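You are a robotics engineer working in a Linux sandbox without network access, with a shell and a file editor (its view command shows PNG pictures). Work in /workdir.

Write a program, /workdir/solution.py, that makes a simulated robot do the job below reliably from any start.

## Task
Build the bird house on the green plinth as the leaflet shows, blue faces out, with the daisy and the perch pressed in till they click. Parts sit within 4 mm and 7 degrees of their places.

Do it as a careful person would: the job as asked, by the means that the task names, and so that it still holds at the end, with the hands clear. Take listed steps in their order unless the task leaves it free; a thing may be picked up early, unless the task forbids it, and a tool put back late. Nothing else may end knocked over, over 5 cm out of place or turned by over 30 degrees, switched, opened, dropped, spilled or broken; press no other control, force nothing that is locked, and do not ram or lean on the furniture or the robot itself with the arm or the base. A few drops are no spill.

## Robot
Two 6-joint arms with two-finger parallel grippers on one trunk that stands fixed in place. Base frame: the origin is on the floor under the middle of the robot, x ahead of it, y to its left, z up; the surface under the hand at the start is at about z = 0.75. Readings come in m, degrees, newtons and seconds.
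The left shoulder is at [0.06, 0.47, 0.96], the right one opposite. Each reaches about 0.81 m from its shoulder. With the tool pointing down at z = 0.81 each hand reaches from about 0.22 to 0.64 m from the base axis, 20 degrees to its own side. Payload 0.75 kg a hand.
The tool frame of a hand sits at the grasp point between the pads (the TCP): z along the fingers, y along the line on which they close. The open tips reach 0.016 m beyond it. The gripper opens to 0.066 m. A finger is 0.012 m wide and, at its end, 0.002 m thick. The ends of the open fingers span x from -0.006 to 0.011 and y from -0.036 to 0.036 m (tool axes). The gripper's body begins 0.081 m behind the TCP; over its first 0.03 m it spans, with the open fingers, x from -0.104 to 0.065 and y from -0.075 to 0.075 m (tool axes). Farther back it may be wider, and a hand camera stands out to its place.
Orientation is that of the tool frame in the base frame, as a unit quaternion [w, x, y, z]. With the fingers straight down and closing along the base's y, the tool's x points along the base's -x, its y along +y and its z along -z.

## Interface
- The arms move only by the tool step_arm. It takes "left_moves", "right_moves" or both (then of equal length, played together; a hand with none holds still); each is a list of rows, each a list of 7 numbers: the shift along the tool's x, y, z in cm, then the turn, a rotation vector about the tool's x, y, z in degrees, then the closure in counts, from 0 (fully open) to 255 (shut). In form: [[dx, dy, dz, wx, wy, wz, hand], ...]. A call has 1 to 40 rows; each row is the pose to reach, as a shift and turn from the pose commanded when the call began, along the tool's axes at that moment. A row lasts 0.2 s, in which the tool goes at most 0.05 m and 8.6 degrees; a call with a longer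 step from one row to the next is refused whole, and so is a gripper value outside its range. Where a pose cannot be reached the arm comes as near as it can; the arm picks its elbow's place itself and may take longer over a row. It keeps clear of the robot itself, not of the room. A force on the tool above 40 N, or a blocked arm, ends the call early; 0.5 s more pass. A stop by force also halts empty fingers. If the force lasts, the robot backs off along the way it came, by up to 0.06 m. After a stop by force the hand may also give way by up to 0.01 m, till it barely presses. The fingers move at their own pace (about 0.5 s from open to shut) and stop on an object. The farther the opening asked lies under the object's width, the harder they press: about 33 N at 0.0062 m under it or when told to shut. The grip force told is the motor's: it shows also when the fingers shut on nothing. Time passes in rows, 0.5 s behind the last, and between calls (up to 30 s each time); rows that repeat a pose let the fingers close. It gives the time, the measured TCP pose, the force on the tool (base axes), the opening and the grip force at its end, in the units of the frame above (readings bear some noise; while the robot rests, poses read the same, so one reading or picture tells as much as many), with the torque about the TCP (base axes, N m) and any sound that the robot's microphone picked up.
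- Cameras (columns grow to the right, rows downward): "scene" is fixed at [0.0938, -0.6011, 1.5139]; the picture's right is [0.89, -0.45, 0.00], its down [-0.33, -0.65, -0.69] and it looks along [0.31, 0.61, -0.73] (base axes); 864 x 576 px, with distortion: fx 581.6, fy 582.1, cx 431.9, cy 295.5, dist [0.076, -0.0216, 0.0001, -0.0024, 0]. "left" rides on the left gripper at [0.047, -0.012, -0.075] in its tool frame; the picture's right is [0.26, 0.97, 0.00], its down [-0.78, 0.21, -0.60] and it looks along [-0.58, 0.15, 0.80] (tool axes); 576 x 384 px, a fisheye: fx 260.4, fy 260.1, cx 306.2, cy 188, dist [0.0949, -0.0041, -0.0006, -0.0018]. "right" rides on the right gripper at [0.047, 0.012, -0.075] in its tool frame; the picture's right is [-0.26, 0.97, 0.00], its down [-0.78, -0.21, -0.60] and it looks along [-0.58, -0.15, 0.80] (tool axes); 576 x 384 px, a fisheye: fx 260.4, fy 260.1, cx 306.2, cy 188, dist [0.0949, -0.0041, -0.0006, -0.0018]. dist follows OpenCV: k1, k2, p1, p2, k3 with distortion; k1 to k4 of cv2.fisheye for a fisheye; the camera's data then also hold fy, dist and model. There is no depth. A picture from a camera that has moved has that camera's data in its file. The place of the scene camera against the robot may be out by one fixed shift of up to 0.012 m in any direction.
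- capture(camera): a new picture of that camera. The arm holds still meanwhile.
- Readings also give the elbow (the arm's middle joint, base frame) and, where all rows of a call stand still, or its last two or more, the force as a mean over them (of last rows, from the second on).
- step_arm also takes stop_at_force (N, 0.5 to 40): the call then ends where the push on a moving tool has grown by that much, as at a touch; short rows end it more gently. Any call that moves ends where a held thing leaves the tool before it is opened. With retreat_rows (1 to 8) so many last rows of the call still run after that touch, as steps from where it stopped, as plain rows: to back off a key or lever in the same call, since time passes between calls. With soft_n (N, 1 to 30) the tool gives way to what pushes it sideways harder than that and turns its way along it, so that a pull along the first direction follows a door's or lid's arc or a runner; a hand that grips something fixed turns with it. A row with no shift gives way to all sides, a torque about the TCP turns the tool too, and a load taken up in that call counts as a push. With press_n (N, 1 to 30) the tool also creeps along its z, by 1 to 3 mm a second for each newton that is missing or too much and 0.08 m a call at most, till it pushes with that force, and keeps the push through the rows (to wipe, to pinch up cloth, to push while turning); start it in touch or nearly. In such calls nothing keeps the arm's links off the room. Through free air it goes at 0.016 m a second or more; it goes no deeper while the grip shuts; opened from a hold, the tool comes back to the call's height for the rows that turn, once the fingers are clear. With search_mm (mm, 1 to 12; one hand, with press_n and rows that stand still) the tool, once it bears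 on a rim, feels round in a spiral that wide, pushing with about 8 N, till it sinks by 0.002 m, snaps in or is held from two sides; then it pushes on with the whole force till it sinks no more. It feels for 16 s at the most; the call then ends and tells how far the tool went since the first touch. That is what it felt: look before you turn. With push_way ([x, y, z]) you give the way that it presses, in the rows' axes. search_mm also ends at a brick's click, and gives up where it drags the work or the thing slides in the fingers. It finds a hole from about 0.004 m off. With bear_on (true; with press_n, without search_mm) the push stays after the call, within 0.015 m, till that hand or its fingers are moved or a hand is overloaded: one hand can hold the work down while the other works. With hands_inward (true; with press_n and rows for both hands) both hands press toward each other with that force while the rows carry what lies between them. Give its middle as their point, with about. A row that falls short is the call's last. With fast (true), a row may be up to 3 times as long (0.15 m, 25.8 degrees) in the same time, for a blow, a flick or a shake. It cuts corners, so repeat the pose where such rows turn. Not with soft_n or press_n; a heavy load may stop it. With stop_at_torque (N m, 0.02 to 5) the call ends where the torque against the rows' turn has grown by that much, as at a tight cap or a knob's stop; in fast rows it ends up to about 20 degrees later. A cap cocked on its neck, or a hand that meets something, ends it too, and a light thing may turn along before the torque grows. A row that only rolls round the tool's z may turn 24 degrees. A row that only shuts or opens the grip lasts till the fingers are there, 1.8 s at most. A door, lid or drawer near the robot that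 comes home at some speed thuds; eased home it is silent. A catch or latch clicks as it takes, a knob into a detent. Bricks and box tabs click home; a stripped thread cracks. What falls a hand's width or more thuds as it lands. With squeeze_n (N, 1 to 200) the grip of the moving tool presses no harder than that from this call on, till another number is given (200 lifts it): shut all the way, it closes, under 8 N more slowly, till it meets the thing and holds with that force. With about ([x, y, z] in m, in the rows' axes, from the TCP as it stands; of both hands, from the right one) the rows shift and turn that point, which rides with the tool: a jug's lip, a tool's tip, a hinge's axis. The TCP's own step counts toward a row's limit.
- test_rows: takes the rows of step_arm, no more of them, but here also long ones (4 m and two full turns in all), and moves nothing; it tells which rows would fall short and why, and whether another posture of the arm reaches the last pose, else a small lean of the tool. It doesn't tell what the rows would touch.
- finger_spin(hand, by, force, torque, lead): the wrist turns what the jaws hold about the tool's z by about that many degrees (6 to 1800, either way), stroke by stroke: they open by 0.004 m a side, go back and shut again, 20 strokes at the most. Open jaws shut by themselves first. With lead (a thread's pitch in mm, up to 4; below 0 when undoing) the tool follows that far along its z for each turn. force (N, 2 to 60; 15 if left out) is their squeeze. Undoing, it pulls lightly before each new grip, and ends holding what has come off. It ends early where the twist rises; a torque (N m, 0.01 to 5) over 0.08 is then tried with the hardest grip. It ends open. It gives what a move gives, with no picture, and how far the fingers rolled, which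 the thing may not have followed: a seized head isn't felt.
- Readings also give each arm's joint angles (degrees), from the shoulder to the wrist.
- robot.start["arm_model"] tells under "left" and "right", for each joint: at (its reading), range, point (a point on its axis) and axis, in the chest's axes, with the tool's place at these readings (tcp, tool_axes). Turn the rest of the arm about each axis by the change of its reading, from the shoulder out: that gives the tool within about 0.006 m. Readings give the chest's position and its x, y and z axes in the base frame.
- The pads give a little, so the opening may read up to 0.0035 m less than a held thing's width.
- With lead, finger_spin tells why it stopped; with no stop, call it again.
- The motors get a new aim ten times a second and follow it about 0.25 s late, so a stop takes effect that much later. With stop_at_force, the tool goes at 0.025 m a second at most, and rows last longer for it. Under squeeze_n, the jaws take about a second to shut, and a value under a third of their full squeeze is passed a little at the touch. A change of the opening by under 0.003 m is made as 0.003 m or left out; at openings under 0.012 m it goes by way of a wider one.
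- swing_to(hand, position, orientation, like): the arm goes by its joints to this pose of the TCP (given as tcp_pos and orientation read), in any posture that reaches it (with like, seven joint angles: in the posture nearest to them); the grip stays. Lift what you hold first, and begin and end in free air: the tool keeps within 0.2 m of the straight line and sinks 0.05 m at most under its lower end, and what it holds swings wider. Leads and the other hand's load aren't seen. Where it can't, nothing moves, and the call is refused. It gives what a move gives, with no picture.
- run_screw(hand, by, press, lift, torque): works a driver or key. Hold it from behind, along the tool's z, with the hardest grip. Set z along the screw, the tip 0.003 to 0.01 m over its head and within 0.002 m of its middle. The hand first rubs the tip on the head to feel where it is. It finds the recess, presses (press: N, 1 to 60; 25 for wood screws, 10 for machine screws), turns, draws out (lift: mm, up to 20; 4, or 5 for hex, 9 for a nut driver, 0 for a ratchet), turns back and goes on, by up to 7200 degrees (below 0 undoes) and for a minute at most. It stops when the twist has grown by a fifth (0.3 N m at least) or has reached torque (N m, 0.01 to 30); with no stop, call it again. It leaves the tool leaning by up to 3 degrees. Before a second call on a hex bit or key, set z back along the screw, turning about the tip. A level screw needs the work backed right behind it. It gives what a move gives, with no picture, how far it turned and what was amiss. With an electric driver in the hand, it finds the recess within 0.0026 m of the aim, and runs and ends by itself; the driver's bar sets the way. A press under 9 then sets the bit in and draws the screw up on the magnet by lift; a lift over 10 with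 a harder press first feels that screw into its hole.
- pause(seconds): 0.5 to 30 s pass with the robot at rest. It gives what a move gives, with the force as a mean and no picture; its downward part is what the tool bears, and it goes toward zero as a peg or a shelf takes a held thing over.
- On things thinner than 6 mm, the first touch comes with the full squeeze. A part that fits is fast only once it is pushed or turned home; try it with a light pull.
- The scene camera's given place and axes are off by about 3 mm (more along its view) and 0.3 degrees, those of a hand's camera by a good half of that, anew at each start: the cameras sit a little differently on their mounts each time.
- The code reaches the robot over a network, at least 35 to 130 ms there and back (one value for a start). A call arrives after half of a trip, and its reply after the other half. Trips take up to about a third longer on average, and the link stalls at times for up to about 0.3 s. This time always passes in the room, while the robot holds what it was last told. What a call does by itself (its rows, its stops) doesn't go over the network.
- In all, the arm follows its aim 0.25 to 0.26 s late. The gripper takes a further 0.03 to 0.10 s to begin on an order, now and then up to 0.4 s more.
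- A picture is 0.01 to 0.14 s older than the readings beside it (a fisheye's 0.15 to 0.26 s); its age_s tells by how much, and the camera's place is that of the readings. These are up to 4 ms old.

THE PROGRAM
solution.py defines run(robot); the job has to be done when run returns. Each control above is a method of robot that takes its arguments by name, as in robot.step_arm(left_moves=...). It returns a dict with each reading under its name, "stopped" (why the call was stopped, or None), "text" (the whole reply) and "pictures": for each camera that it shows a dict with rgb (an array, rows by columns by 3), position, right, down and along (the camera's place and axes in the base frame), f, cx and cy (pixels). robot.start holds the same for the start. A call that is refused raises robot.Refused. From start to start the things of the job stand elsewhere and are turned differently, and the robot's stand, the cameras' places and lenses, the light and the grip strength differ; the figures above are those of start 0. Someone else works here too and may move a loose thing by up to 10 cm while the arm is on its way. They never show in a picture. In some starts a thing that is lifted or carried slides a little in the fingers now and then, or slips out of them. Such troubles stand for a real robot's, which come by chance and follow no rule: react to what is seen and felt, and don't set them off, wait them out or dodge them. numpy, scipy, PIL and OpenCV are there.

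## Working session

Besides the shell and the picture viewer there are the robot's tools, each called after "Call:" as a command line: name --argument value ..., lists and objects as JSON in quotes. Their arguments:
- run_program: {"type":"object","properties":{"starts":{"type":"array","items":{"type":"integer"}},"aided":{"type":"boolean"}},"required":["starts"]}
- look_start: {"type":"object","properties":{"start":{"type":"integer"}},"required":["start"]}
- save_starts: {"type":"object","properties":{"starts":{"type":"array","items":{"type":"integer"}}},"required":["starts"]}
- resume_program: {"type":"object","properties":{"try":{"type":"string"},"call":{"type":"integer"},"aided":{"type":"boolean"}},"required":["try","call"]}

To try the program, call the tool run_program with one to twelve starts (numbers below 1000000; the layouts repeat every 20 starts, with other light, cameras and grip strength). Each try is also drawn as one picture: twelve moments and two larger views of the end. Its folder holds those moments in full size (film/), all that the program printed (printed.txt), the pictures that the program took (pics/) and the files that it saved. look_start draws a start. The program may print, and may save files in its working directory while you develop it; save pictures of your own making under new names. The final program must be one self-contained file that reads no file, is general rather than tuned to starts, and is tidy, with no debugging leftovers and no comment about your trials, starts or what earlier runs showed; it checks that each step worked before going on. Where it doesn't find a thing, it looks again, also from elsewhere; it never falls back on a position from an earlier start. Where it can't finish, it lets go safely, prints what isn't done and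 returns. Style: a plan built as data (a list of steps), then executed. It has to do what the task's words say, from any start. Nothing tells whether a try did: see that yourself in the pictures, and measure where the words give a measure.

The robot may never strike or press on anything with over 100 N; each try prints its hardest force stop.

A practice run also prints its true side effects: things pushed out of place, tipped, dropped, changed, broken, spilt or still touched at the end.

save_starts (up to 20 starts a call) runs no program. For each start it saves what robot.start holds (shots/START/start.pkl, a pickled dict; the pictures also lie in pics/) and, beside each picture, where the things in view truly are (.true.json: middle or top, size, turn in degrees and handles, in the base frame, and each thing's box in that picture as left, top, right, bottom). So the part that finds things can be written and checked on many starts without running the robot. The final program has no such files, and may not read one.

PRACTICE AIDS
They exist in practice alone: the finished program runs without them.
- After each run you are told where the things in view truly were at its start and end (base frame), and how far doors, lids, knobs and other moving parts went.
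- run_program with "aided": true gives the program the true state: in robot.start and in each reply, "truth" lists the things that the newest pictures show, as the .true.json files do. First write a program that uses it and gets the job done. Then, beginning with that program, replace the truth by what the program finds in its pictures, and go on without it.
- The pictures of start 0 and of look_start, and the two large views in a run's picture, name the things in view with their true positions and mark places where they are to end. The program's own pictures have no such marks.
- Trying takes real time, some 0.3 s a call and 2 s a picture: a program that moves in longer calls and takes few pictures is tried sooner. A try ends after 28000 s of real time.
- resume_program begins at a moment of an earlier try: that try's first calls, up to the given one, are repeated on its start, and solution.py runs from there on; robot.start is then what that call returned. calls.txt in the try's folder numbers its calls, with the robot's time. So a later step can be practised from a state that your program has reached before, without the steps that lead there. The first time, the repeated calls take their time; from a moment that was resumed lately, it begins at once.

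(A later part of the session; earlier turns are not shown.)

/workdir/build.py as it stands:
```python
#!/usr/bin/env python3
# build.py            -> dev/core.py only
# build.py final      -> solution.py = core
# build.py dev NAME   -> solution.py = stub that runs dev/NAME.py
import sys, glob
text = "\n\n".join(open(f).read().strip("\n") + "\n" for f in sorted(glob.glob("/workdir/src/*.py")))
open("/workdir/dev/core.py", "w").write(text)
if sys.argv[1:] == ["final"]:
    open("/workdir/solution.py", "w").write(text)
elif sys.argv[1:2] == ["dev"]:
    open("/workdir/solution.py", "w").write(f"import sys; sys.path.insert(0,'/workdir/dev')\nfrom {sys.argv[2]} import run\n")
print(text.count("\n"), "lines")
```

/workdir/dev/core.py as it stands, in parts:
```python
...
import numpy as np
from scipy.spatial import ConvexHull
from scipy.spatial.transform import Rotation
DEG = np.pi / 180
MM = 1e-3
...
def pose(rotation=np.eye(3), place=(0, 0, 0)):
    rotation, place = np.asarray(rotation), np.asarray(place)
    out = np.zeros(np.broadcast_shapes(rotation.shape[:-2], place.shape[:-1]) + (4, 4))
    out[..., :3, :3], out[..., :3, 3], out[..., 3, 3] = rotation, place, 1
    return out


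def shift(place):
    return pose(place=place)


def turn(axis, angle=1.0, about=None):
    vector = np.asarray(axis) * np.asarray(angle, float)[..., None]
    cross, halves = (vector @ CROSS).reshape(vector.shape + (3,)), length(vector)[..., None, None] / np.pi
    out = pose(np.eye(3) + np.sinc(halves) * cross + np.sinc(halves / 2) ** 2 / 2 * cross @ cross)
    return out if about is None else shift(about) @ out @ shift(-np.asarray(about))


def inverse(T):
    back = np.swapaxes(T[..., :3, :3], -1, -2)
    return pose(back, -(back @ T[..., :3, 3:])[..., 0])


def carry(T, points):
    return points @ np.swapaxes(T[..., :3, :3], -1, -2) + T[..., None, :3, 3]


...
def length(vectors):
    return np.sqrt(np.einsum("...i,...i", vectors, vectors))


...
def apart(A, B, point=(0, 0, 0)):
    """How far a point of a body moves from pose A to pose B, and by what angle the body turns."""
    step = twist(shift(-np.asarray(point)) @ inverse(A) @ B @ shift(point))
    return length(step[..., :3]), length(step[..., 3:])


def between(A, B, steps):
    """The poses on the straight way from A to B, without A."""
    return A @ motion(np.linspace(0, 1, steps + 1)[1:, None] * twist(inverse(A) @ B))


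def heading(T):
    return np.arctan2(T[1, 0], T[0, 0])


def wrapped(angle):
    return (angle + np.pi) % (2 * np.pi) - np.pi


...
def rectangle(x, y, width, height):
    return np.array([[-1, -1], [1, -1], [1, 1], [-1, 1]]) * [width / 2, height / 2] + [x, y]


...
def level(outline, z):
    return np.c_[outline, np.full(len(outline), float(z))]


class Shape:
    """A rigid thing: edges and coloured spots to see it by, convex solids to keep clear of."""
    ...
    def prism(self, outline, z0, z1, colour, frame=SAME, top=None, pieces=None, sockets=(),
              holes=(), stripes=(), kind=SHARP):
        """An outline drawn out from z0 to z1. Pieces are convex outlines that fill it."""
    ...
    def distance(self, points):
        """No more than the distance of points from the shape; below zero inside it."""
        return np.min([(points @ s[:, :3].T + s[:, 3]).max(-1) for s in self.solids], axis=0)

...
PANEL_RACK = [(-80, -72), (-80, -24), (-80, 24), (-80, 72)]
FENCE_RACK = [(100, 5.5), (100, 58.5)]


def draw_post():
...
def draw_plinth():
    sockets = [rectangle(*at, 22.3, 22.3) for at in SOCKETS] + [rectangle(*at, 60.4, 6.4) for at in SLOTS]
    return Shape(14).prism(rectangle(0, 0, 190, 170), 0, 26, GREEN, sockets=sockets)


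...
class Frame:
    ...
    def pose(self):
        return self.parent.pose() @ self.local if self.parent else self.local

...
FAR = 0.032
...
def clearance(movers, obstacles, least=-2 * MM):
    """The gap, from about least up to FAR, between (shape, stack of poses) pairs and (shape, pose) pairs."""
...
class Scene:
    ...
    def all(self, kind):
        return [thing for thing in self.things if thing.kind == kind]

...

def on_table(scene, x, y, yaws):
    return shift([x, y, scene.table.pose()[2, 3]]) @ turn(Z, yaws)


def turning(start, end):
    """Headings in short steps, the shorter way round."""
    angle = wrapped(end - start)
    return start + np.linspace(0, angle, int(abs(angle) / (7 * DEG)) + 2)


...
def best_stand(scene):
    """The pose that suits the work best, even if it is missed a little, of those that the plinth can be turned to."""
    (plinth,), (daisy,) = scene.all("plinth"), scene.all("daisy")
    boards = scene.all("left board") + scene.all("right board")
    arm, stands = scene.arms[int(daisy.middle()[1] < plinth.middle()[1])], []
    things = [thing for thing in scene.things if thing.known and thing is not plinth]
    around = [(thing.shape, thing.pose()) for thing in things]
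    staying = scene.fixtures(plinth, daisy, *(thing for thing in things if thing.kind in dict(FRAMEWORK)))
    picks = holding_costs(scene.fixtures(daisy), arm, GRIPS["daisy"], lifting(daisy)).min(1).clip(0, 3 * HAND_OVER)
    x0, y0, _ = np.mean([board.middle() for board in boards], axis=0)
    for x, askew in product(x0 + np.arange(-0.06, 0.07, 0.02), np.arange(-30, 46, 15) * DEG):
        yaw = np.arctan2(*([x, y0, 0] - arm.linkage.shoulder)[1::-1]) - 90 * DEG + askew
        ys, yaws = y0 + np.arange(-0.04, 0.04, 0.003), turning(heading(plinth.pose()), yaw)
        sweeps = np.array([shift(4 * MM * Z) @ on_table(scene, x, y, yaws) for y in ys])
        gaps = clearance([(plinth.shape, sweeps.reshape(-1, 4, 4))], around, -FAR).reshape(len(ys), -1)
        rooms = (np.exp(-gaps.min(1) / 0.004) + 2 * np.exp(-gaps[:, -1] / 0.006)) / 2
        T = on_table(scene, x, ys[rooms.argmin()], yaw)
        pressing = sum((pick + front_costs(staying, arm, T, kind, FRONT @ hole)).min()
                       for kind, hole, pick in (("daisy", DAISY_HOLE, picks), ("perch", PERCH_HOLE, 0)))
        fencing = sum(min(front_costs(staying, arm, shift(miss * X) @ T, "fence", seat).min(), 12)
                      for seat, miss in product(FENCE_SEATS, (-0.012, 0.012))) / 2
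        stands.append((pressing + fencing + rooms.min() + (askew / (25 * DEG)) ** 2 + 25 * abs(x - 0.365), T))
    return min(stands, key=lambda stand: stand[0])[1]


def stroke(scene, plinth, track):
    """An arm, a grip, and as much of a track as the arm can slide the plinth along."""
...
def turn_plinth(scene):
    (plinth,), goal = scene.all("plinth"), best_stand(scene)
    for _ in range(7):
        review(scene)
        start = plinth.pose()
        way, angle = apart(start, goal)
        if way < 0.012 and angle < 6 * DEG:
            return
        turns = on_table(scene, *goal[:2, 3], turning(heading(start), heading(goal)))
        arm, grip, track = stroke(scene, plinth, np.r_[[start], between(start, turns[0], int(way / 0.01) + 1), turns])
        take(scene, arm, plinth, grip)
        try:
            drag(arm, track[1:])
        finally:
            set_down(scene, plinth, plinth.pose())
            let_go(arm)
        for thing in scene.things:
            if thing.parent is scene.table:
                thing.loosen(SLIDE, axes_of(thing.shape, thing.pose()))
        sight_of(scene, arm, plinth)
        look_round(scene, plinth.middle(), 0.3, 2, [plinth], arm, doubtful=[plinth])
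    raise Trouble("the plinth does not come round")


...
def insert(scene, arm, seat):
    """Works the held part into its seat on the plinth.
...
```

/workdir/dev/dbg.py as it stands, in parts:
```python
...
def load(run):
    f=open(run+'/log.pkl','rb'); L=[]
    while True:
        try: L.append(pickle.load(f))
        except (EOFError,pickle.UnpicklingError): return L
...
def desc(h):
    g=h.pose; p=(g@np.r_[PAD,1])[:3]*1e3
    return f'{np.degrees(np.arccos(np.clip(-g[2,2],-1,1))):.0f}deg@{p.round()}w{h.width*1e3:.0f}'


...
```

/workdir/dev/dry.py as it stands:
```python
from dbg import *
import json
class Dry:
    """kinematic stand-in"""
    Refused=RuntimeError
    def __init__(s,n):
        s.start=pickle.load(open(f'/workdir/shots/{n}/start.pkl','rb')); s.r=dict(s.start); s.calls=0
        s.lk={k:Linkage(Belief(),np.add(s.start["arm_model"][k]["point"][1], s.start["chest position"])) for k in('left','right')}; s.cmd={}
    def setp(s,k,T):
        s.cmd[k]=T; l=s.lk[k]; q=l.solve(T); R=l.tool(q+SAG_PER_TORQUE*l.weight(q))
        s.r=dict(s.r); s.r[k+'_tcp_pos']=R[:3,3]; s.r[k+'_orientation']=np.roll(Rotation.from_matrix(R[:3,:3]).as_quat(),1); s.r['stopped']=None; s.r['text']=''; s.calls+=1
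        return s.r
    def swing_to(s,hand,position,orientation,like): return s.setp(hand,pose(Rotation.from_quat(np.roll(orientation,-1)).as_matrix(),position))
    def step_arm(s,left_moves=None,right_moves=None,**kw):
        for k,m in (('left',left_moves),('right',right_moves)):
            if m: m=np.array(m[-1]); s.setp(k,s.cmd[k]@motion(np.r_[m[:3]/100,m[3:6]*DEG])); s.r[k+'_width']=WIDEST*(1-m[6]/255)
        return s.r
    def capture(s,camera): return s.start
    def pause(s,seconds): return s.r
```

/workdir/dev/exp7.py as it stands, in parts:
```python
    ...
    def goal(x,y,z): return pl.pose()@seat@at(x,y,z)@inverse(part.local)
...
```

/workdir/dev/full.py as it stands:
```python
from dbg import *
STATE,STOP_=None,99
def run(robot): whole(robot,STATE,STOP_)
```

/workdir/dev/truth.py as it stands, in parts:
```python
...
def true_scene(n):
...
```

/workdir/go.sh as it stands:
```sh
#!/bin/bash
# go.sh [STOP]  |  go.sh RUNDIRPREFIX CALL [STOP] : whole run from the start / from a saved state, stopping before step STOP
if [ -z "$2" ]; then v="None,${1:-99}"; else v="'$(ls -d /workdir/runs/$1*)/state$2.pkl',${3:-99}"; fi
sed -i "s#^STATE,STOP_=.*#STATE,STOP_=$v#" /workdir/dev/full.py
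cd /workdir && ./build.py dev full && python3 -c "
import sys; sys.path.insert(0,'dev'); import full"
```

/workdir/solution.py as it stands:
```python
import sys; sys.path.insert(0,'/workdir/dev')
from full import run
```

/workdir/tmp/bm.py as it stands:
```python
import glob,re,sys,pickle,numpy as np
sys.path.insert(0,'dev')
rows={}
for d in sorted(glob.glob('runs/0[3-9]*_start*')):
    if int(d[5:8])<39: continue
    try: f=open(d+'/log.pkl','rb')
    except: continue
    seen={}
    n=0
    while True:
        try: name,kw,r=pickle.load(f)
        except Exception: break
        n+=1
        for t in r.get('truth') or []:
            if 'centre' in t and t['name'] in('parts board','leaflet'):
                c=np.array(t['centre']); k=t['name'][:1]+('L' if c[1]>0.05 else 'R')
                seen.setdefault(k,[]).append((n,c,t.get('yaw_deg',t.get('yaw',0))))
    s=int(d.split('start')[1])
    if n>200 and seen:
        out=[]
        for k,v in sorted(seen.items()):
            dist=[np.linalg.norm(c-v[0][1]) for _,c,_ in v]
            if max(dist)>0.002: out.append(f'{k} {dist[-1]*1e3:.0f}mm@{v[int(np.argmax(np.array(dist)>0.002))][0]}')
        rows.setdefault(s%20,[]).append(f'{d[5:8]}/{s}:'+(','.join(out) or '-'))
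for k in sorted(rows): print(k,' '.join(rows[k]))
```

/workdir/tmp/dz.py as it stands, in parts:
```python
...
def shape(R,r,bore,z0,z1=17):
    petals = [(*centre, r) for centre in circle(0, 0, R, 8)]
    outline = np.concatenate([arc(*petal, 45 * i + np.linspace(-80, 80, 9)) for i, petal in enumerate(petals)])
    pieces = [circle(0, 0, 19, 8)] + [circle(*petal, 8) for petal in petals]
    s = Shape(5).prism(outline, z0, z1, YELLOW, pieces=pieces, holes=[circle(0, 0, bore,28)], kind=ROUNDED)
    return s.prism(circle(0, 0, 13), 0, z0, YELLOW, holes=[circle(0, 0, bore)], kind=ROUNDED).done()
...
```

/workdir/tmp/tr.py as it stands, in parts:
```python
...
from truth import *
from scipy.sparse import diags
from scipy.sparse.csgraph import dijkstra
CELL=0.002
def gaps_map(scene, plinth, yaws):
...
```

```bash
cd /workdir && cat > tmp/e2.py <<'E'
import sys; sys.path.insert(0,'tmp'); from ed import sub
sub('00','from scipy.spatial import ConvexHull','from scipy.sparse import diags\nfrom scipy.sparse.csgraph import dijkstra\nfrom scipy.spatial import ConvexHull')
sub('20','''FENCE_RACK = [(100, 5.5), (100, 58.5)]
''','''FENCE_RACK = [(100, 5.5), (100, 58.5)]
PLINTH_OUTLINE = rectangle(0, 0, 190, 170)
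''')
sub('20','Shape(14).prism(rectangle(0, 0, 190, 170), 0, 26','Shape(14).prism(PLINTH_OUTLINE, 0, 26')
sub('79','''def on_table(scene, x, y, yaws):
    return shift([x, y, scene.table.pose()[2, 3]]) @ turn(Z, yaws)


def turning(start, end):
    """Headings in short steps, the shorter way round."""
    angle = wrapped(end - start)
    return start + np.linspace(0, angle, int(abs(angle) / (7 * DEG)) + 2)
''','''def on_table(scene, x, y, yaw):
    return shift(np.stack(np.broadcast_arrays(x, y, scene.table.pose()[2, 3]), -1)) @ turn(Z, yaw)


def gaps_about(scene, plinth, yaws):
    """A grid of x and y about the plinth, and how far it would be from other things at each heading and place."""
    cell, rim = 2 * MM, 66
    xs, ys = plinth.pose()[:2, 3:] + np.arange(-150, 151) * cell
    places = np.stack(np.meshgrid(xs, ys, scene.table.pose()[2, 3] + np.array([0.004, 0.022]), indexing="ij"), -1)
    free = np.min([thing.shape.distance(carry(inverse(thing.pose()), places)).min(-1) for thing in scene.things
                   if thing.known and thing.parent is scene.table and thing is not plinth], axis=0)
    corners = carry(turn(Z, yaws), level(PLINTH_OUTLINE, 0) * MM)[..., 1::-1] / cell + rim
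    outlines = [cv2.polylines(np.zeros((2 * rim + 1,) * 2, np.uint8), [np.int32(c.round())], True, 1) for c in corners]
    inner = slice(rim, -rim, 2)
    return xs[inner], ys[inner], np.array([cv2.erode(np.float32(free), line)[inner, inner] for line in outlines])


def roomiest_track(scene, plinth, goal):
    """The poses by which the plinth slides to a goal, clear of its neighbours and within easy reach."""
    start, angle = plinth.pose(), wrapped(heading(goal) - heading(plinth.pose()))
    yaws = heading(start) + np.linspace(0, angle, int(abs(angle) / (3.5 * DEG)) + 2)
    xs, ys, gaps = gaps_about(scene, plinth, yaws)
    costs = 0.03 + np.exp(-gaps / 0.005) + 0.3 * (np.exp((0.33 - xs) / 0.01) + np.exp((xs - 0.5) / 0.02))[:, None]
    costs[:, [0, -1]] = costs[:, :, [0, -1]] = 1e12
    steps = np.array([*product((0, 1, -1), repeat=3)][1:])
    links = diags(length(steps), steps @ [costs[0].size, len(ys), 1], (costs.size,) * 2) @ diags(costs.ravel())
    first, last = (np.ravel_multi_index((k, np.abs(xs - T[0, 3]).argmin(), np.abs(ys - T[1, 3]).argmin()), costs.shape)
                   for k, T in ((0, start), (len(yaws) - 1, goal)))
    onward, nodes = dijkstra(links, indices=last, return_predecessors=True)[1], [first]
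    while nodes[-1] != last:
        nodes.append(onward[nodes[-1]])
    k, i, j = np.unravel_index([*nodes[:-1:2], last], costs.shape)
    return on_table(scene, xs[i], ys[j], yaws[k])
''')
sub('79','''    """The pose that suits the work best, even if it is missed a little, of those that the plinth can be turned to."""''',
'''    """The pose of the plinth between the boards that suits the work best, even if it is missed a little."""''')
sub('79','''        ys, yaws = y0 + np.arange(-0.04, 0.04, 0.003), turning(heading(plinth.pose()), yaw)
        sweeps = np.array([shift(4 * MM * Z) @ on_table(scene, x, y, yaws) for y in ys])
        gaps = clearance([(plinth.shape, sweeps.reshape(-1, 4, 4))], around, -FAR).reshape(len(ys), -1)
        rooms = (np.exp(-gaps.min(1) / 0.004) + 2 * np.exp(-gaps[:, -1] / 0.006)) / 2
        T = on_table(scene, x, ys[rooms.argmin()], yaw)
''','''        row = on_table(scene, x, y0 + np.array(sorted(np.arange(-0.04, 0.04, 0.003), key=abs)), yaw)
        gaps = clearance([(plinth.shape, shift(4 * MM * Z) @ row)], around, -FAR)
        T, tightness = row[gaps.argmax()], 1.5 * np.exp(-gaps.max() / 0.005)
''')
sub('79','fencing + rooms.min() +','fencing + tightness +')
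sub('79','''        start = plinth.pose()
        way, angle = apart(start, goal)
        if way < 0.012 and angle < 6 * DEG:
            return
        turns = on_table(scene, *goal[:2, 3], turning(heading(start), heading(goal)))
        arm, grip, track = stroke(scene, plinth, np.r_[[start], between(start, turns[0], int(way / 0.01) + 1), turns])
''','''        way, angle = apart(plinth.pose(), goal)
        if way < 0.012 and angle < 6 * DEG:
            return
        arm, grip, track = stroke(scene, plinth, roomiest_track(scene, plinth, goal))
''')
E
python tmp/e2.py && ./build.py && grep -n "turning(\|on_table(" src/*.py dev/*.py | grep -v core.py
cat > tmp/tr2.py <<'E'
import sys,time; sys.path.insert(0,'dev')
from truth import *
for n in map(int,sys.argv[1:]):
    sc=true_scene(n)
    pl=sc.all('plinth')[0]; t=time.time(); goal=best_stand(sc); t1=time.time()
    tr=roomiest_track(sc,pl,goal); dt=time.time()-t1
    around=[(t.shape,t.pose()) for t in sc.things if t is not pl]
    new=clearance([(pl.shape,shift(4*MM*Z)@tr)],around,-FAR)+.0032
    try: a,g,part=stroke(sc,pl,tr); st=f'{a.name} {desc(g)} {len(part)}/{len(tr)}'
    except Trouble as e: st=str(e)
    print(n,'start',(pl.pose()[:2,3]*1e3).round(),round(heading(pl.pose())/DEG),'goal',(goal[:2,3]*1e3).round(),round(heading(goal)/DEG),f'end {new[-1]*1e3:.1f} min {new.min()*1e3:.1f} x',(tr[:,0,3].min()*1e3).round(),(tr[:,0,3].max()*1e3).round(),st,f'{t1-t:.0f}s {dt:.1f}s',flush=True)
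E
export OMP_NUM_THREADS=1; python tmp/tr2.py 0 1 2 3 4 5 6 7 8 9 > tmp/o1.txt 2>&1 & python tmp/tr2.py 10 11 12 13 14 15 16 17 18 19 > tmp/o2.txt 2>&1; wait; cat tmp/o1.txt tmp/o2.txt
```

```text
2595 lines
src/79_plinth.py:16:def on_table(scene, x, y, yaw):
src/79_plinth.py:48:    return on_table(scene, xs[i], ys[j], yaws[k])
src/79_plinth.py:70:        row = on_table(scene, x, y0 + np.array(sorted(np.arange(-0.04, 0.04, 0.003), key=abs)), yaw)
0 start [429.  44.] -77 goal [367.  47.] -16 end 23.7 min 4.6 x 369.0 429.0 left 0deg@[-78. -34.  27.]w34 16/16 29s 1.1s
1 start [430. -88.] 176 goal [350. -83.] -8 end 35.2 min 7.2 x 350.0 430.0 right 0deg@[ 78. -34.  27.]w34 30/30 32s 1.7s
2 start [402.  54.] 110 goal [367.  54.] -15 end 32.2 min 15.5 x 366.0 402.0 left 10deg@[78. 63. 27.]w34 19/19 28s 1.5s
3 start [495.  50.] -90 goal [407.  39.] -19 end 12.5 min 5.3 x 343.0 495.0 right 10deg@[ 78. -37.  27.]w34 17/33 25s 1.2s
4 start [ 395. -100.] -90 goal [ 368. -100.] -25 end 13.6 min 1.3 x 367.0 395.0 right 0deg@[ 78. -34.  27.]w34 12/12 30s 1.1s
5 start [406.  62.] -96 goal [367.  62.] -15 end 35.1 min 18.9 x 366.0 406.0 left 10deg@[-78. -33.  27.]w34 13/13 28s 1.2s
6 start [489. -10.] -87 goal [406. -33.] -8 end 35.2 min 15.2 x 405.0 489.0 right 10deg@[ 78. -35.  27.]w34 17/17 34s 1.2s
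7 start [442.  62.] -88 goal [364.  67.] -14 end 32.9 min 11.9 x 366.0 442.0 left 10deg@[-78. -33.  27.]w34 16/16 26s 1.0s
8 start [377.   2.] -93 goal [363.  23.] -17 end 28.2 min 8.8 x 365.0 377.0 right 10deg@[ 78. -35.  27.]w34 12/12 27s 1.2s
9 start [423.  58.] -88 goal [370.  59.] -16 end 22.8 min 1.0 x 363.0 423.0 right 20deg@[ 78. -36.  27.]w34 17/17 28s 1.1s
10 start [404.  37.] -85 goal [366.  45.] -15 end 22.8 min 7.7 x 368.0 404.0 left 0deg@[-78. -34.  27.]w34 15/15 29s 1.1s
11 start [393.  -9.] -12 goal [366.   6.] -18 end 26.5 min 23.1 x 365.0 393.0 left 0deg@[-78.  64.  27.]w34 5/5 32s 0.8s
12 start [437.  18.] -92 goal [374.   9.] -18 end 21.2 min 5.5 x 373.0 437.0 right 10deg@[ 78. -35.  27.]w34 16/16 30s 1.2s
13 start [329. 100.] 174 goal [373. 128.] -13 end 22.1 min 12.9 x 329.0 373.0 left 10deg@[-78. -33.  27.]w34 28/28 21s 1.7s
14 start [392. -37.] -94 goal [390. -29.] -22 end 13.1 min 8.6 x 356.0 392.0 right 0deg@[ 78. -34.  27.]w34 14/14 29s 1.1s
15 start [395.  50.] -90 goal [373.  54.] -16 end 6.4 min -3.3 x 347.0 395.0 left 0deg@[-78. -36.  27.]w34 16/16 24s 1.3s
16 start [372. -53.] 9 goal [396. -38.] -23 end 11.3 min 11.3 x 372.0 396.0 right 0deg@[-78. -34.  27.]w34 6/6 27s 0.9s
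17 start [316. -23.] -91 goal [373.  32.] -4 end 19.2 min 8.7 x 316.0 372.0 left 20deg@[-78.  62.  26.]w34 18/18 27s 1.3s
18 start [ 348. -109.] 88 goal [ 372. -106.] -25 end 12.2 min 4.1 x 348.0 428.0 right 0deg@[-78. -34.  27.]w34 26/26 34s 1.4s
19 start [367. 108.] -94 goal [414. 128.] -46 end 8.6 min 8.6 x 367.0 415.0 left 0deg@[-78. -36.  27.]w34 11/11 20s 1.0s
```

```bash
cd /workdir && grep -h best_stand runs/0[45]*_start{59,99,139,37,77,97,55,75,95,135}/out.txt 2>/dev/null; ./go.sh
```

```text
  [273] 802s best_stand (4s) [0.39 0.12] 1
  [87] 256s best_stand (4s) [0.35 0.12] 19
  [142] 410s best_stand (46s) [0.41 0.14] -16
  [163] 486s best_stand (30s) [0.41 0.14] -16
  [86] 286s best_stand (4s) [0.34 0.  ] -15
  [87] 268s best_stand (5s) [0.34 0.  ] -15
  [84] 265s best_stand (4s) [0.41 0.07] -49
  [87] 278s best_stand (4s) [0.4 0.1] 13
  [85] 294s best_stand (8s) [0.41 0.1 ] 11
  [95] 350s best_stand (93s) [0.41 0.09] -49
2595 lines
```

Call:
run_program --starts '[183,184,175,198,179,197]' --aided true

```text
start 183: the program ran to its end; ended at 1568 s after 841 calls; force stops 0; side effects: none; picture: runs/058_start183/film.png
truly, at the start (base frame, m): bird house plinth middle [0.495, 0.05, 0.763], turned -90.0 degrees; grooved post middle [0.417, 0.276, 0.82], turned -87.0 degrees; grooved post middle [0.497, 0.281, 0.82], turned 3.0 degrees; grooved post middle [0.421, 0.211, 0.82], turned -87.0 degrees; grooved post middle [0.501, 0.216, 0.82], turned -177.0 degrees; side wall middle [0.378, 0.394, 0.81], turned -87.0 degrees; side wall middle [0.426, 0.397, 0.81], turned -87.0 degrees; drilled gable middle [0.478, 0.4, 0.841], turned -87.0 degrees; plain gable middle [0.523, 0.403, 0.841], turned -87.0 degrees; picket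 fence middle [0.482, -0.338, 0.792], turned -91.0 degrees; picket fence middle [0.535, -0.339, 0.792], turned -91.0 degrees; pitched roof middle [0.434, -0.167, 0.809], turned -106.0 degrees; daisy ring middle [0.439, -0.306, 0.767], turned 177.0 degrees; perch peg middle [0.451, -0.359, 0.767], turned 3.0 degrees; parts board middle [0.479, -0.238, 0.761], turned -91.0 degrees; parts board middle [0.455, 0.318, 0.765], turned -87.0 degrees
truly, at the end (base frame, m): bird house plinth middle [0.396, 0.042, 0.763], turned -20.0 degrees; grooved post middle [0.371, 0.121, 0.813], turned -110.0 degrees; grooved post middle [0.336, 0.026, 0.813], turned -20.0 degrees; grooved post middle [0.465, 0.086, 0.813], turned 160.0 degrees; grooved post middle [0.431, -0.008, 0.813], turned 70.0 degrees; side wall middle [0.353, 0.075, 0.823], turned -110.0 degrees; drilled gable middle [0.382, 0.009, 0.854], turned -20.0 degrees; plain gable middle [0.417, 0.104, 0.854], turned 159.0 degrees; picket fence middle [0.424, -0.043, 0.785], turned 160.0 degrees; picket fence middle [0.318, -0.006, 0.785], turned -20.0 degrees; pitched roof middle [0.4, 0.056, 0.908], turned -20.0 degrees; daisy ring middle [0.38, 0.003, 0.847], turned 160.0 degrees; perch peg middle [0.375, -0.012, 0.802], turned -20.0 degrees; art brush middle [0.34, -0.54, 0.755], turned -90.0 degrees; gel swatch tile middle [0.44, -0.45, 0.751], turned -90.0 degrees; gel swatch tile middle [0.44, -0.54, 0.751], turned -90.0 degrees
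truly, parts that move: thirty second key slides from 0 (shut) to 2 (open) mm: -0 at the start, -0 to -0 on the way, -0 at the end; sixty second key slides from 0 (shut) to 2 (open) mm: -0 at the start, -0 to -0 on the way, -0 at the end
left []

start 184: the program ran to its end; ended at 4 s after 3 calls; force stops 0; side effects: none; picture: runs/058_start184/film.png
truly, at the start (base frame, m): bird house plinth middle [0.395, -0.1, 0.763], turned -90.0 degrees; grooved post middle [0.284, 0.142, 0.82], turned -92.0 degrees; grooved post middle [0.364, 0.139, 0.82], turned -2.0 degrees; grooved post middle [0.282, 0.077, 0.82], turned -92.0 degrees; grooved post middle [0.362, 0.074, 0.82], turned 178.0 degrees; side wall middle [0.255, 0.263, 0.81], turned -92.0 degrees; side wall middle [0.303, 0.261, 0.81], turned -92.0 degrees; drilled gable middle [0.355, 0.259, 0.841], turned -92.0 degrees; plain gable middle [0.401, 0.258, 0.841], turned -92.0 degrees; picket fence middle [0.373, -0.479, 0.792], turned -92.0 degrees; picket fence middle [0.426, -0.481, 0.792], turned -92.0 degrees; pitched roof middle [0.394, -0.319, 0.809], turned -92.0 degrees; daisy ring middle [0.302, -0.428, 0.767], turned -92.0 degrees; perch peg middle [0.471, -0.546, 0.758], turned -51.0 degrees; parts board middle [0.325, 0.18, 0.765], turned -92.0 degrees; leaflet middle [0.602, -0.322, 0.883], turned -91.0 degrees
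truly, at the end (base frame, m): bird house plinth middle [0.395, -0.1, 0.763], turned -90.0 degrees; grooved post middle [0.284, 0.142, 0.82], turned -92.0 degrees; grooved post middle [0.364, 0.139, 0.82], turned -2.0 degrees; grooved post middle [0.282, 0.077, 0.82], turned -92.0 degrees; grooved post middle [0.362, 0.074, 0.82], turned 178.0 degrees; side wall middle [0.255, 0.263, 0.81], turned -92.0 degrees; side wall middle [0.303, 0.261, 0.81], turned -92.0 degrees; drilled gable middle [0.355, 0.259, 0.841], turned -92.0 degrees; plain gable middle [0.401, 0.258, 0.841], turned -92.0 degrees; picket fence middle [0.373, -0.479, 0.792], turned -92.0 degrees; picket fence middle [0.426, -0.481, 0.792], turned -92.0 degrees; pitched roof middle [0.394, -0.319, 0.809], turned -92.0 degrees; daisy ring middle [0.302, -0.428, 0.767], turned -92.0 degrees; perch peg middle [0.471, -0.546, 0.758], turned -51.0 degrees; parts board middle [0.325, 0.18, 0.765], turned -92.0 degrees; parts board middle [0.372, -0.379, 0.761], turned -92.0 degrees
  r = _umath_linalg.det(a, signature=signature)
find the parts: SVD did not converge
find the parts: SVD did not converge
find the parts: SVD did not converge
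find the parts: SVD did not converge
find the parts: SVD did not converge

start 175: the program ran to its end; ended at 1196 s after 633 calls; force stops 1, the hardest at 40 N; side effects: none; picture: runs/058_start175/film.png
truly, at the start (base frame, m): bird house plinth middle [0.395, 0.05, 0.763], turned -90.0 degrees; grooved post middle [0.328, 0.289, 0.82], turned -76.0 degrees; grooved post middle [0.405, 0.308, 0.82], turned 14.0 degrees; grooved post middle [0.343, 0.226, 0.82], turned -76.0 degrees; grooved post middle [0.421, 0.245, 0.82], turned -166.0 degrees; side wall middle [0.268, 0.398, 0.81], turned -76.0 degrees; side wall middle [0.314, 0.409, 0.81], turned -76.0 degrees; drilled gable middle [0.365, 0.422, 0.841], turned -76.0 degrees; plain gable middle [0.409, 0.433, 0.841], turned -76.0 degrees; picket fence middle [0.363, -0.321, 0.792], turned -85.0 degrees; picket fence middle [0.416, -0.316, 0.792], turned -85.0 degrees; pitched roof middle [0.364, -0.16, 0.809], turned -85.0 degrees; daisy ring middle [0.286, -0.28, 0.767], turned -85.0 degrees; perch peg middle [0.294, -0.347, 0.79], turned -85.0 degrees; parts board middle [0.357, 0.338, 0.765], turned -76.0 degrees; parts board middle [0.349, -0.222, 0.761], turned -85.0 degrees
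truly, at the end (base frame, m): bird house plinth middle [0.431, 0.015, 0.763], turned -23.0 degrees; grooved post middle [0.465, -0.038, 0.814], turned 67.0 degrees; grooved post middle [0.37, 0.004, 0.814], turned -24.0 degrees; grooved post middle [0.504, 0.055, 0.814], turned 157.0 degrees; grooved post middle [0.411, 0.095, 0.814], turned -114.0 degrees; side wall middle [0.389, 0.049, 0.824], turned -114.0 degrees; side wall middle [0.484, 0.008, 0.824], turned 67.0 degrees; drilled gable middle [0.419, -0.018, 0.877], turned -22.0 degrees; plain gable middle [0.456, 0.075, 0.854], turned 156.0 degrees; picket fence middle [0.359, -0.342, 0.792], turned -89.0 degrees; picket fence middle [0.412, -0.341, 0.792], turned -89.0 degrees; pitched roof middle [0.37, -0.182, 0.809], turned -89.0 degrees; daisy ring middle [0.285, -0.296, 0.767], turned -89.0 degrees; perch peg middle [0.455, -0.098, 0.764], turned 79.0 degrees; leaflet middle [0.614, -0.2, 0.883], turned -95.0 degrees; parts board middle [0.352, -0.243, 0.761], turned -89.0 degrees
truly, parts that move: thirty second key slides from 0 (shut) to 2 (open) mm: -0 at the start, -0 to -0 on the way, -0 at the end; sixty second key slides from 0 (shut) to 2 (open) mm: -0 at the start, -0 to -0 on the way, -0 at the end
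fit a perch to the drilled gable: the drilled gable is not where it was
while recovering: the right arm was held up: stopped in row 3 (right hand): the force on the tool passed its limit at 40 N (the readings are from after the stop); the commanded pose is now the measured one

start 198: the program ran to its end; ended at 1754 s after 947 calls; force stops 3, the hardest at 52 N; side effects: none; picture: runs/058_start198/film.png
truly, at the start (base frame, m): bird house plinth middle [0.348, -0.109, 0.763], turned 88.0 degrees; grooved post middle [0.395, 0.134, 0.82], turned -76.0 degrees; grooved post middle [0.473, 0.153, 0.82], turned 14.0 degrees; grooved post middle [0.411, 0.071, 0.82], turned -76.0 degrees; grooved post middle [0.488, 0.09, 0.82], turned -166.0 degrees; side wall middle [0.335, 0.243, 0.81], turned -76.0 degrees; side wall middle [0.382, 0.255, 0.81], turned -76.0 degrees; drilled gable middle [0.432, 0.267, 0.841], turned -76.0 degrees; plain gable middle [0.476, 0.278, 0.841], turned -76.0 degrees; picket fence middle [0.402, -0.486, 0.792], turned -92.0 degrees; picket fence middle [0.455, -0.488, 0.792], turned -92.0 degrees; pitched roof middle [0.422, -0.327, 0.809], turned -92.0 degrees; daisy ring middle [0.331, -0.436, 0.767], turned -92.0 degrees; perch peg middle [0.331, -0.504, 0.79], turned -92.0 degrees; parts board middle [0.425, 0.183, 0.765], turned -76.0 degrees; parts board middle [0.4, -0.386, 0.761], turned -92.0 degrees
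truly, at the end (base frame, m): bird house plinth middle [0.369, -0.098, 0.763], turned -21.0 degrees; grooved post middle [0.346, -0.019, 0.813], turned -111.0 degrees; grooved post middle [0.404, -0.148, 0.813], turned 68.0 degrees; grooved post middle [0.31, -0.112, 0.813], turned -20.0 degrees; grooved post middle [0.439, -0.054, 0.813], turned 160.0 degrees; drilled gable middle [0.356, -0.13, 0.854], turned -21.0 degrees; plain gable middle [0.392, -0.037, 0.854], turned 159.0 degrees; picket fence middle [0.397, -0.184, 0.785], turned 159.0 degrees; picket fence middle [0.291, -0.144, 0.785], turned -21.0 degrees; pitched roof middle [0.374, -0.085, 0.908], turned -21.0 degrees; daisy ring middle [0.354, -0.136, 0.847], turned 158.0 degrees; perch peg middle [0.348, -0.151, 0.802], turned -21.0 degrees; parts board middle [0.401, -0.386, 0.761], turned -92.0 degrees; gel swatch tile middle [0.39, -0.6, 0.751], turned -90.0 degrees; art brush middle [0.29, -0.69, 0.755], turned -90.0 degrees; gel swatch tile middle [0.39, -0.69, 0.751], turned -90.0 degrees
truly, parts that move: thirty second key slides from 0 (shut) to 2 (open) mm: -0 at the start, -0 to -0 on the way, -0 at the end; sixty second key slides from 0 (shut) to 2 (open) mm: -0 at the start, -0 to -0 on the way, -0 at the end
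fit a fence to the plinth: the right arm was held up: stopped in row 5 (right hand): the force on the tool passed its limit at 47 N (the readings are from after the stop); the commanded pose is now the measured one
fit a fence to the plinth: the right arm was held up: stopped in row 4 (right hand): the force on the tool passed its limit at 52 N (the readings are from after the stop); the commanded pose is now the measured one
fit a fence to the plinth: the right arm was held up: stopped in row 5 (right hand): the force on the tool passed its limit at 49 N (the readings are from after the stop); the commanded pose is now the measured one
left []

start 179: the program ran to its end; ended at 1644 s after 898 calls; force stops 0; side effects: none; picture: runs/058_start179/film.png
truly, at the start (base frame, m): bird house plinth middle [0.367, 0.108, 0.763], turned -94.0 degrees; grooved post middle [0.325, 0.364, 0.82], turned -77.0 degrees; grooved post middle [0.403, 0.382, 0.82], turned 13.0 degrees; grooved post middle [0.34, 0.301, 0.82], turned -77.0 degrees; grooved post middle [0.418, 0.319, 0.82], turned -167.0 degrees; side wall middle [0.266, 0.474, 0.81], turned -77.0 degrees; side wall middle [0.313, 0.484, 0.81], turned -77.0 degrees; drilled gable middle [0.364, 0.496, 0.841], turned -77.0 degrees; plain gable middle [0.408, 0.506, 0.841], turned -77.0 degrees; picket fence middle [0.359, -0.261, 0.792], turned -90.0 degrees; picket fence middle [0.412, -0.261, 0.792], turned -90.0 degrees; pitched roof middle [0.374, -0.101, 0.809], turned -90.0 degrees; daisy ring middle [0.286, -0.213, 0.767], turned -90.0 degrees; perch peg middle [0.268, -0.293, 0.767], turned 24.0 degrees; parts board middle [0.355, 0.412, 0.765], turned -77.0 degrees; parts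 board middle [0.354, -0.161, 0.761], turned -90.0 degrees
truly, at the end (base frame, m): bird house plinth middle [0.414, 0.134, 0.763], turned -46.0 degrees; grooved post middle [0.424, 0.074, 0.813], turned 43.0 degrees; grooved post middle [0.354, 0.146, 0.813], turned -46.0 degrees; grooved post middle [0.496, 0.143, 0.813], turned 134.0 degrees; grooved post middle [0.426, 0.215, 0.813], turned -136.0 degrees; side wall middle [0.391, 0.181, 0.823], turned -136.0 degrees; side wall middle [0.461, 0.109, 0.823], turned 44.0 degrees; picket fence middle [0.325, 0.125, 0.785], turned 134.0 degrees; picket fence middle [0.402, 0.045, 0.785], turned -46.0 degrees; pitched roof middle [0.426, 0.145, 0.908], turned -46.0 degrees; parts board middle [0.355, 0.412, 0.765], turned -77.0 degrees; thirty second key middle [0.507, -0.459, 0.849], slid to -0.0 (shut 0.0, open 0.002); sixty second key middle [0.507, -0.489, 0.849], slid to -0.0 (shut 0.0, open 0.002); gel swatch tile middle [0.34, -0.49, 0.751], turned -90.0 degrees; art brush middle [0.24, -0.49, 0.755], turned -90.0 degrees; gel swatch tile middle [0.34, -0.4, 0.751], turned -90.0 degrees
truly, parts that move: thirty second key slides from 0 (shut) to 2 (open) mm: -0 at the start, -0 to -0 on the way, -0 at the end; sixty second key slides from 0 (shut) to 2 (open) mm: -0 at the start, -0 to -0 on the way, -0 at the end
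fit a perch to the drilled gable: the perch cannot be tilted over its place
left []

start 197: the program ran to its end; ended at 1604 s after 853 calls; force stops 0; side effects: none; picture: runs/058_start197/film.png
truly, at the start (base frame, m): bird house plinth middle [0.316, -0.023, 0.763], turned -91.0 degrees; grooved post middle [0.301, 0.253, 0.82], turned -93.0 degrees; grooved post middle [0.38, 0.248, 0.82], turned -3.0 degrees; grooved post middle [0.297, 0.188, 0.82], turned -93.0 degrees; grooved post middle [0.377, 0.184, 0.82], turned 177.0 degrees; side wall middle [0.274, 0.374, 0.81], turned -93.0 degrees; side wall middle [0.322, 0.372, 0.81], turned -93.0 degrees; drilled gable middle [0.374, 0.369, 0.841], turned -93.0 degrees; plain gable middle [0.419, 0.367, 0.841], turned -93.0 degrees; picket fence middle [0.37, -0.385, 0.792], turned -90.0 degrees; picket fence middle [0.423, -0.385, 0.792], turned -90.0 degrees; pitched roof middle [0.385, -0.225, 0.809], turned -90.0 degrees; daisy ring middle [0.297, -0.337, 0.767], turned -90.0 degrees; perch peg middle [0.45, -0.393, 0.767], turned 175.0 degrees; parts board middle [0.365, -0.285, 0.761], turned -90.0 degrees; leaflet middle [0.589, -0.15, 0.883], turned -90.0 degrees
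truly, at the end (base frame, m): bird house plinth middle [0.368, 0.027, 0.763], turned -6.0 degrees; grooved post middle [0.414, -0.013, 0.813], turned 84.0 degrees; grooved post middle [0.424, 0.086, 0.813], turned 174.0 degrees; grooved post middle [0.314, -0.003, 0.813], turned -6.0 degrees; grooved post middle [0.325, 0.097, 0.813], turned -96.0 degrees; side wall middle [0.319, 0.048, 0.823], turned -96.0 degrees; drilled gable middle [0.364, -0.009, 0.854], turned -6.0 degrees; plain gable middle [0.375, 0.092, 0.854], turned 174.0 degrees; picket fence middle [0.304, -0.038, 0.785], turned 174.0 degrees; picket fence middle [0.416, -0.05, 0.785], turned 174.0 degrees; pitched roof middle [0.369, 0.042, 0.909], turned -6.0 degrees; perch peg middle [0.362, -0.031, 0.802], turned 159.0 degrees; gel swatch tile middle [0.34, -0.5, 0.751], turned -90.0 degrees; thirty second key middle [0.507, -0.559, 0.849], slid to -0.0 (shut 0.0, open 0.002); sixty second key middle [0.507, -0.589, 0.849], slid to -0.0 (shut 0.0, open 0.002); gel swatch tile middle [0.34, -0.59, 0.751], turned -90.0 degrees
truly, parts that move: thirty second key slides from 0 (shut) to 2 (open) mm: -0 at the start, -0 to -0 on the way, -0 at the end; sixty second key slides from 0 (shut) to 2 (open) mm: -0 at the start, -0 to -0 on the way, -0 at the end
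left []
```

```bash
cd /workdir; head -30 runs/058_start184/out.txt | cut -c1-170; python - <<'E'
import sys; sys.path.insert(0,'dev')
from dbg import *
L=load('runs/058_start184')
for n,kw,r in L: print(n,{k:np.round(v,3) if k!='hand' and 'moves' not in k else (v if k=='hand' else len(v)) for k,v in kw.items()},r['left_tcp_pos'],r['left_joint angles'],r['right_tcp_pos'],r['right_joint angles'],r.get('stopped'))
E
```

```text
=== [0] 0s step 0 find the parts cpu 3
!!! [3] 2s Traceback (most recent call last):
  File "/workdir/dev/dbg.py", line 144, in do
    try: o(s,scene)
         ~^^^^^^^^^
  File "/workdir/dev/core.py", line 2485, in do
    self.work(scene)
    ~~~~~~~~~^^^^^^^
  File "/workdir/dev/core.py", line 1571, in survey
    scene.park(arm)
    ~~~~~~~~~~^^^^^
  File "/workdir/dev/core.py", line 1241, in park
    self.go(arm, PARKED)
    ~~~~~~~^^^^^^^^^^^^^
  File "/workdir/dev/core.py", line 1234, in go
    arm.follow(way)
    ~~~~~~~~~~^^^^^
  File "/workdir/dev/dbg.py", line 186, in follow
    q0=s.linkage.read.copy(); tr=s.trim.copy(); left=fo(s,joints,push,relax)
                                                     ~~^^^^^^^^^^^^^^^^^^^^^
  File "/workdir/dev/core.py", line 927, in follow
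    self.send([*aims, aims[-1], aims[-1], *([self.holding(wanted[-1])] if relax else [])])
    ~~~~~~~~~^^^^^^^^^^^^^^^^^^^^^^^^^^^^^^^^^^^^^^^^^^^^^^^^^^^^^^^^^^^^^^^^^^^^^^^^^^^^^
  File "/workdir/dev/dbg.py", line 191, in send
    def send(s,aims,**k): s.aims=np.array(aims); se(s,aims,**k)
                                                 ~~^^^^^^^^^^^^
  File "/workdir/dev/core.py", line 893, in send
    self.scene.call("step_arm", **{f"{self.name}_moves": [[*row, self.closure] for row in rows]}, **options)
    ~~~~~~~~~~~~~~~^^^^^^^^^^^^^^^^^^^^^^^^^^^^^^^^^^^^^^^^^^^^^^^^^^^^^^^^^^^^^^^^^^^^^^^^^^^^^^^^^^^^^^^^^
  File "/workdir/dev/core.py", line 1196, in call
start {} [0.3507, -0.0158, 0.9522] [59.1, 58.3, 0.0, 15.4, 0.0, 108.7, 58.8] [0.3909, -0.3429, 1.0536] [20.9, -0.5, 0.0, 91.8, 0.2, 89.4, 20.8] None
swing_to {'hand': 'left', 'position': array([ 0.35, -0.02,  0.97]), 'orientation': array([-0.,  0.,  1.,  0.]), 'like': array([ 59.1,  58.3,   0. ,  15.4,   0. , 108.7,  58.8])} [0.3513, -0.0159, 0.9617] [59.1, 57.7, 0.0, 14.5, -0.1, 109.1, 58.7] [0.3909, -0.3429, 1.0536] [20.9, -0.5, 0.0, 91.8, 0.2, 89.3, 20.8] None
swing_to {'hand': 'right', 'position': array([ 0.39, -0.34,  1.06]), 'orientation': array([ 0., -0.,  1.,  0.]), 'like': array([20.9, -0.5,  0. , 91.8,  0.2, 89.3, 20.8])} [0.3511, -0.0159, 0.9549] [59.1, 58.8, 0.0, 13.6, -0.1, 109.6, 58.7] [0.3909, -0.3429, 1.0537] [20.9, -0.5, 0.0, 91.8, 0.2, 89.3, 20.8] None
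step_arm {'right_moves': 8} [0.3511, -0.0156, 0.9447] [59.1, 59.1, 0.0, 15.1, -0.1, 108.9, 58.7] [0.2969, -0.4683, 1.0215] [0.4, -32.3, 0.0, 128.0, 0.0, 70.3, 0.4] None
```

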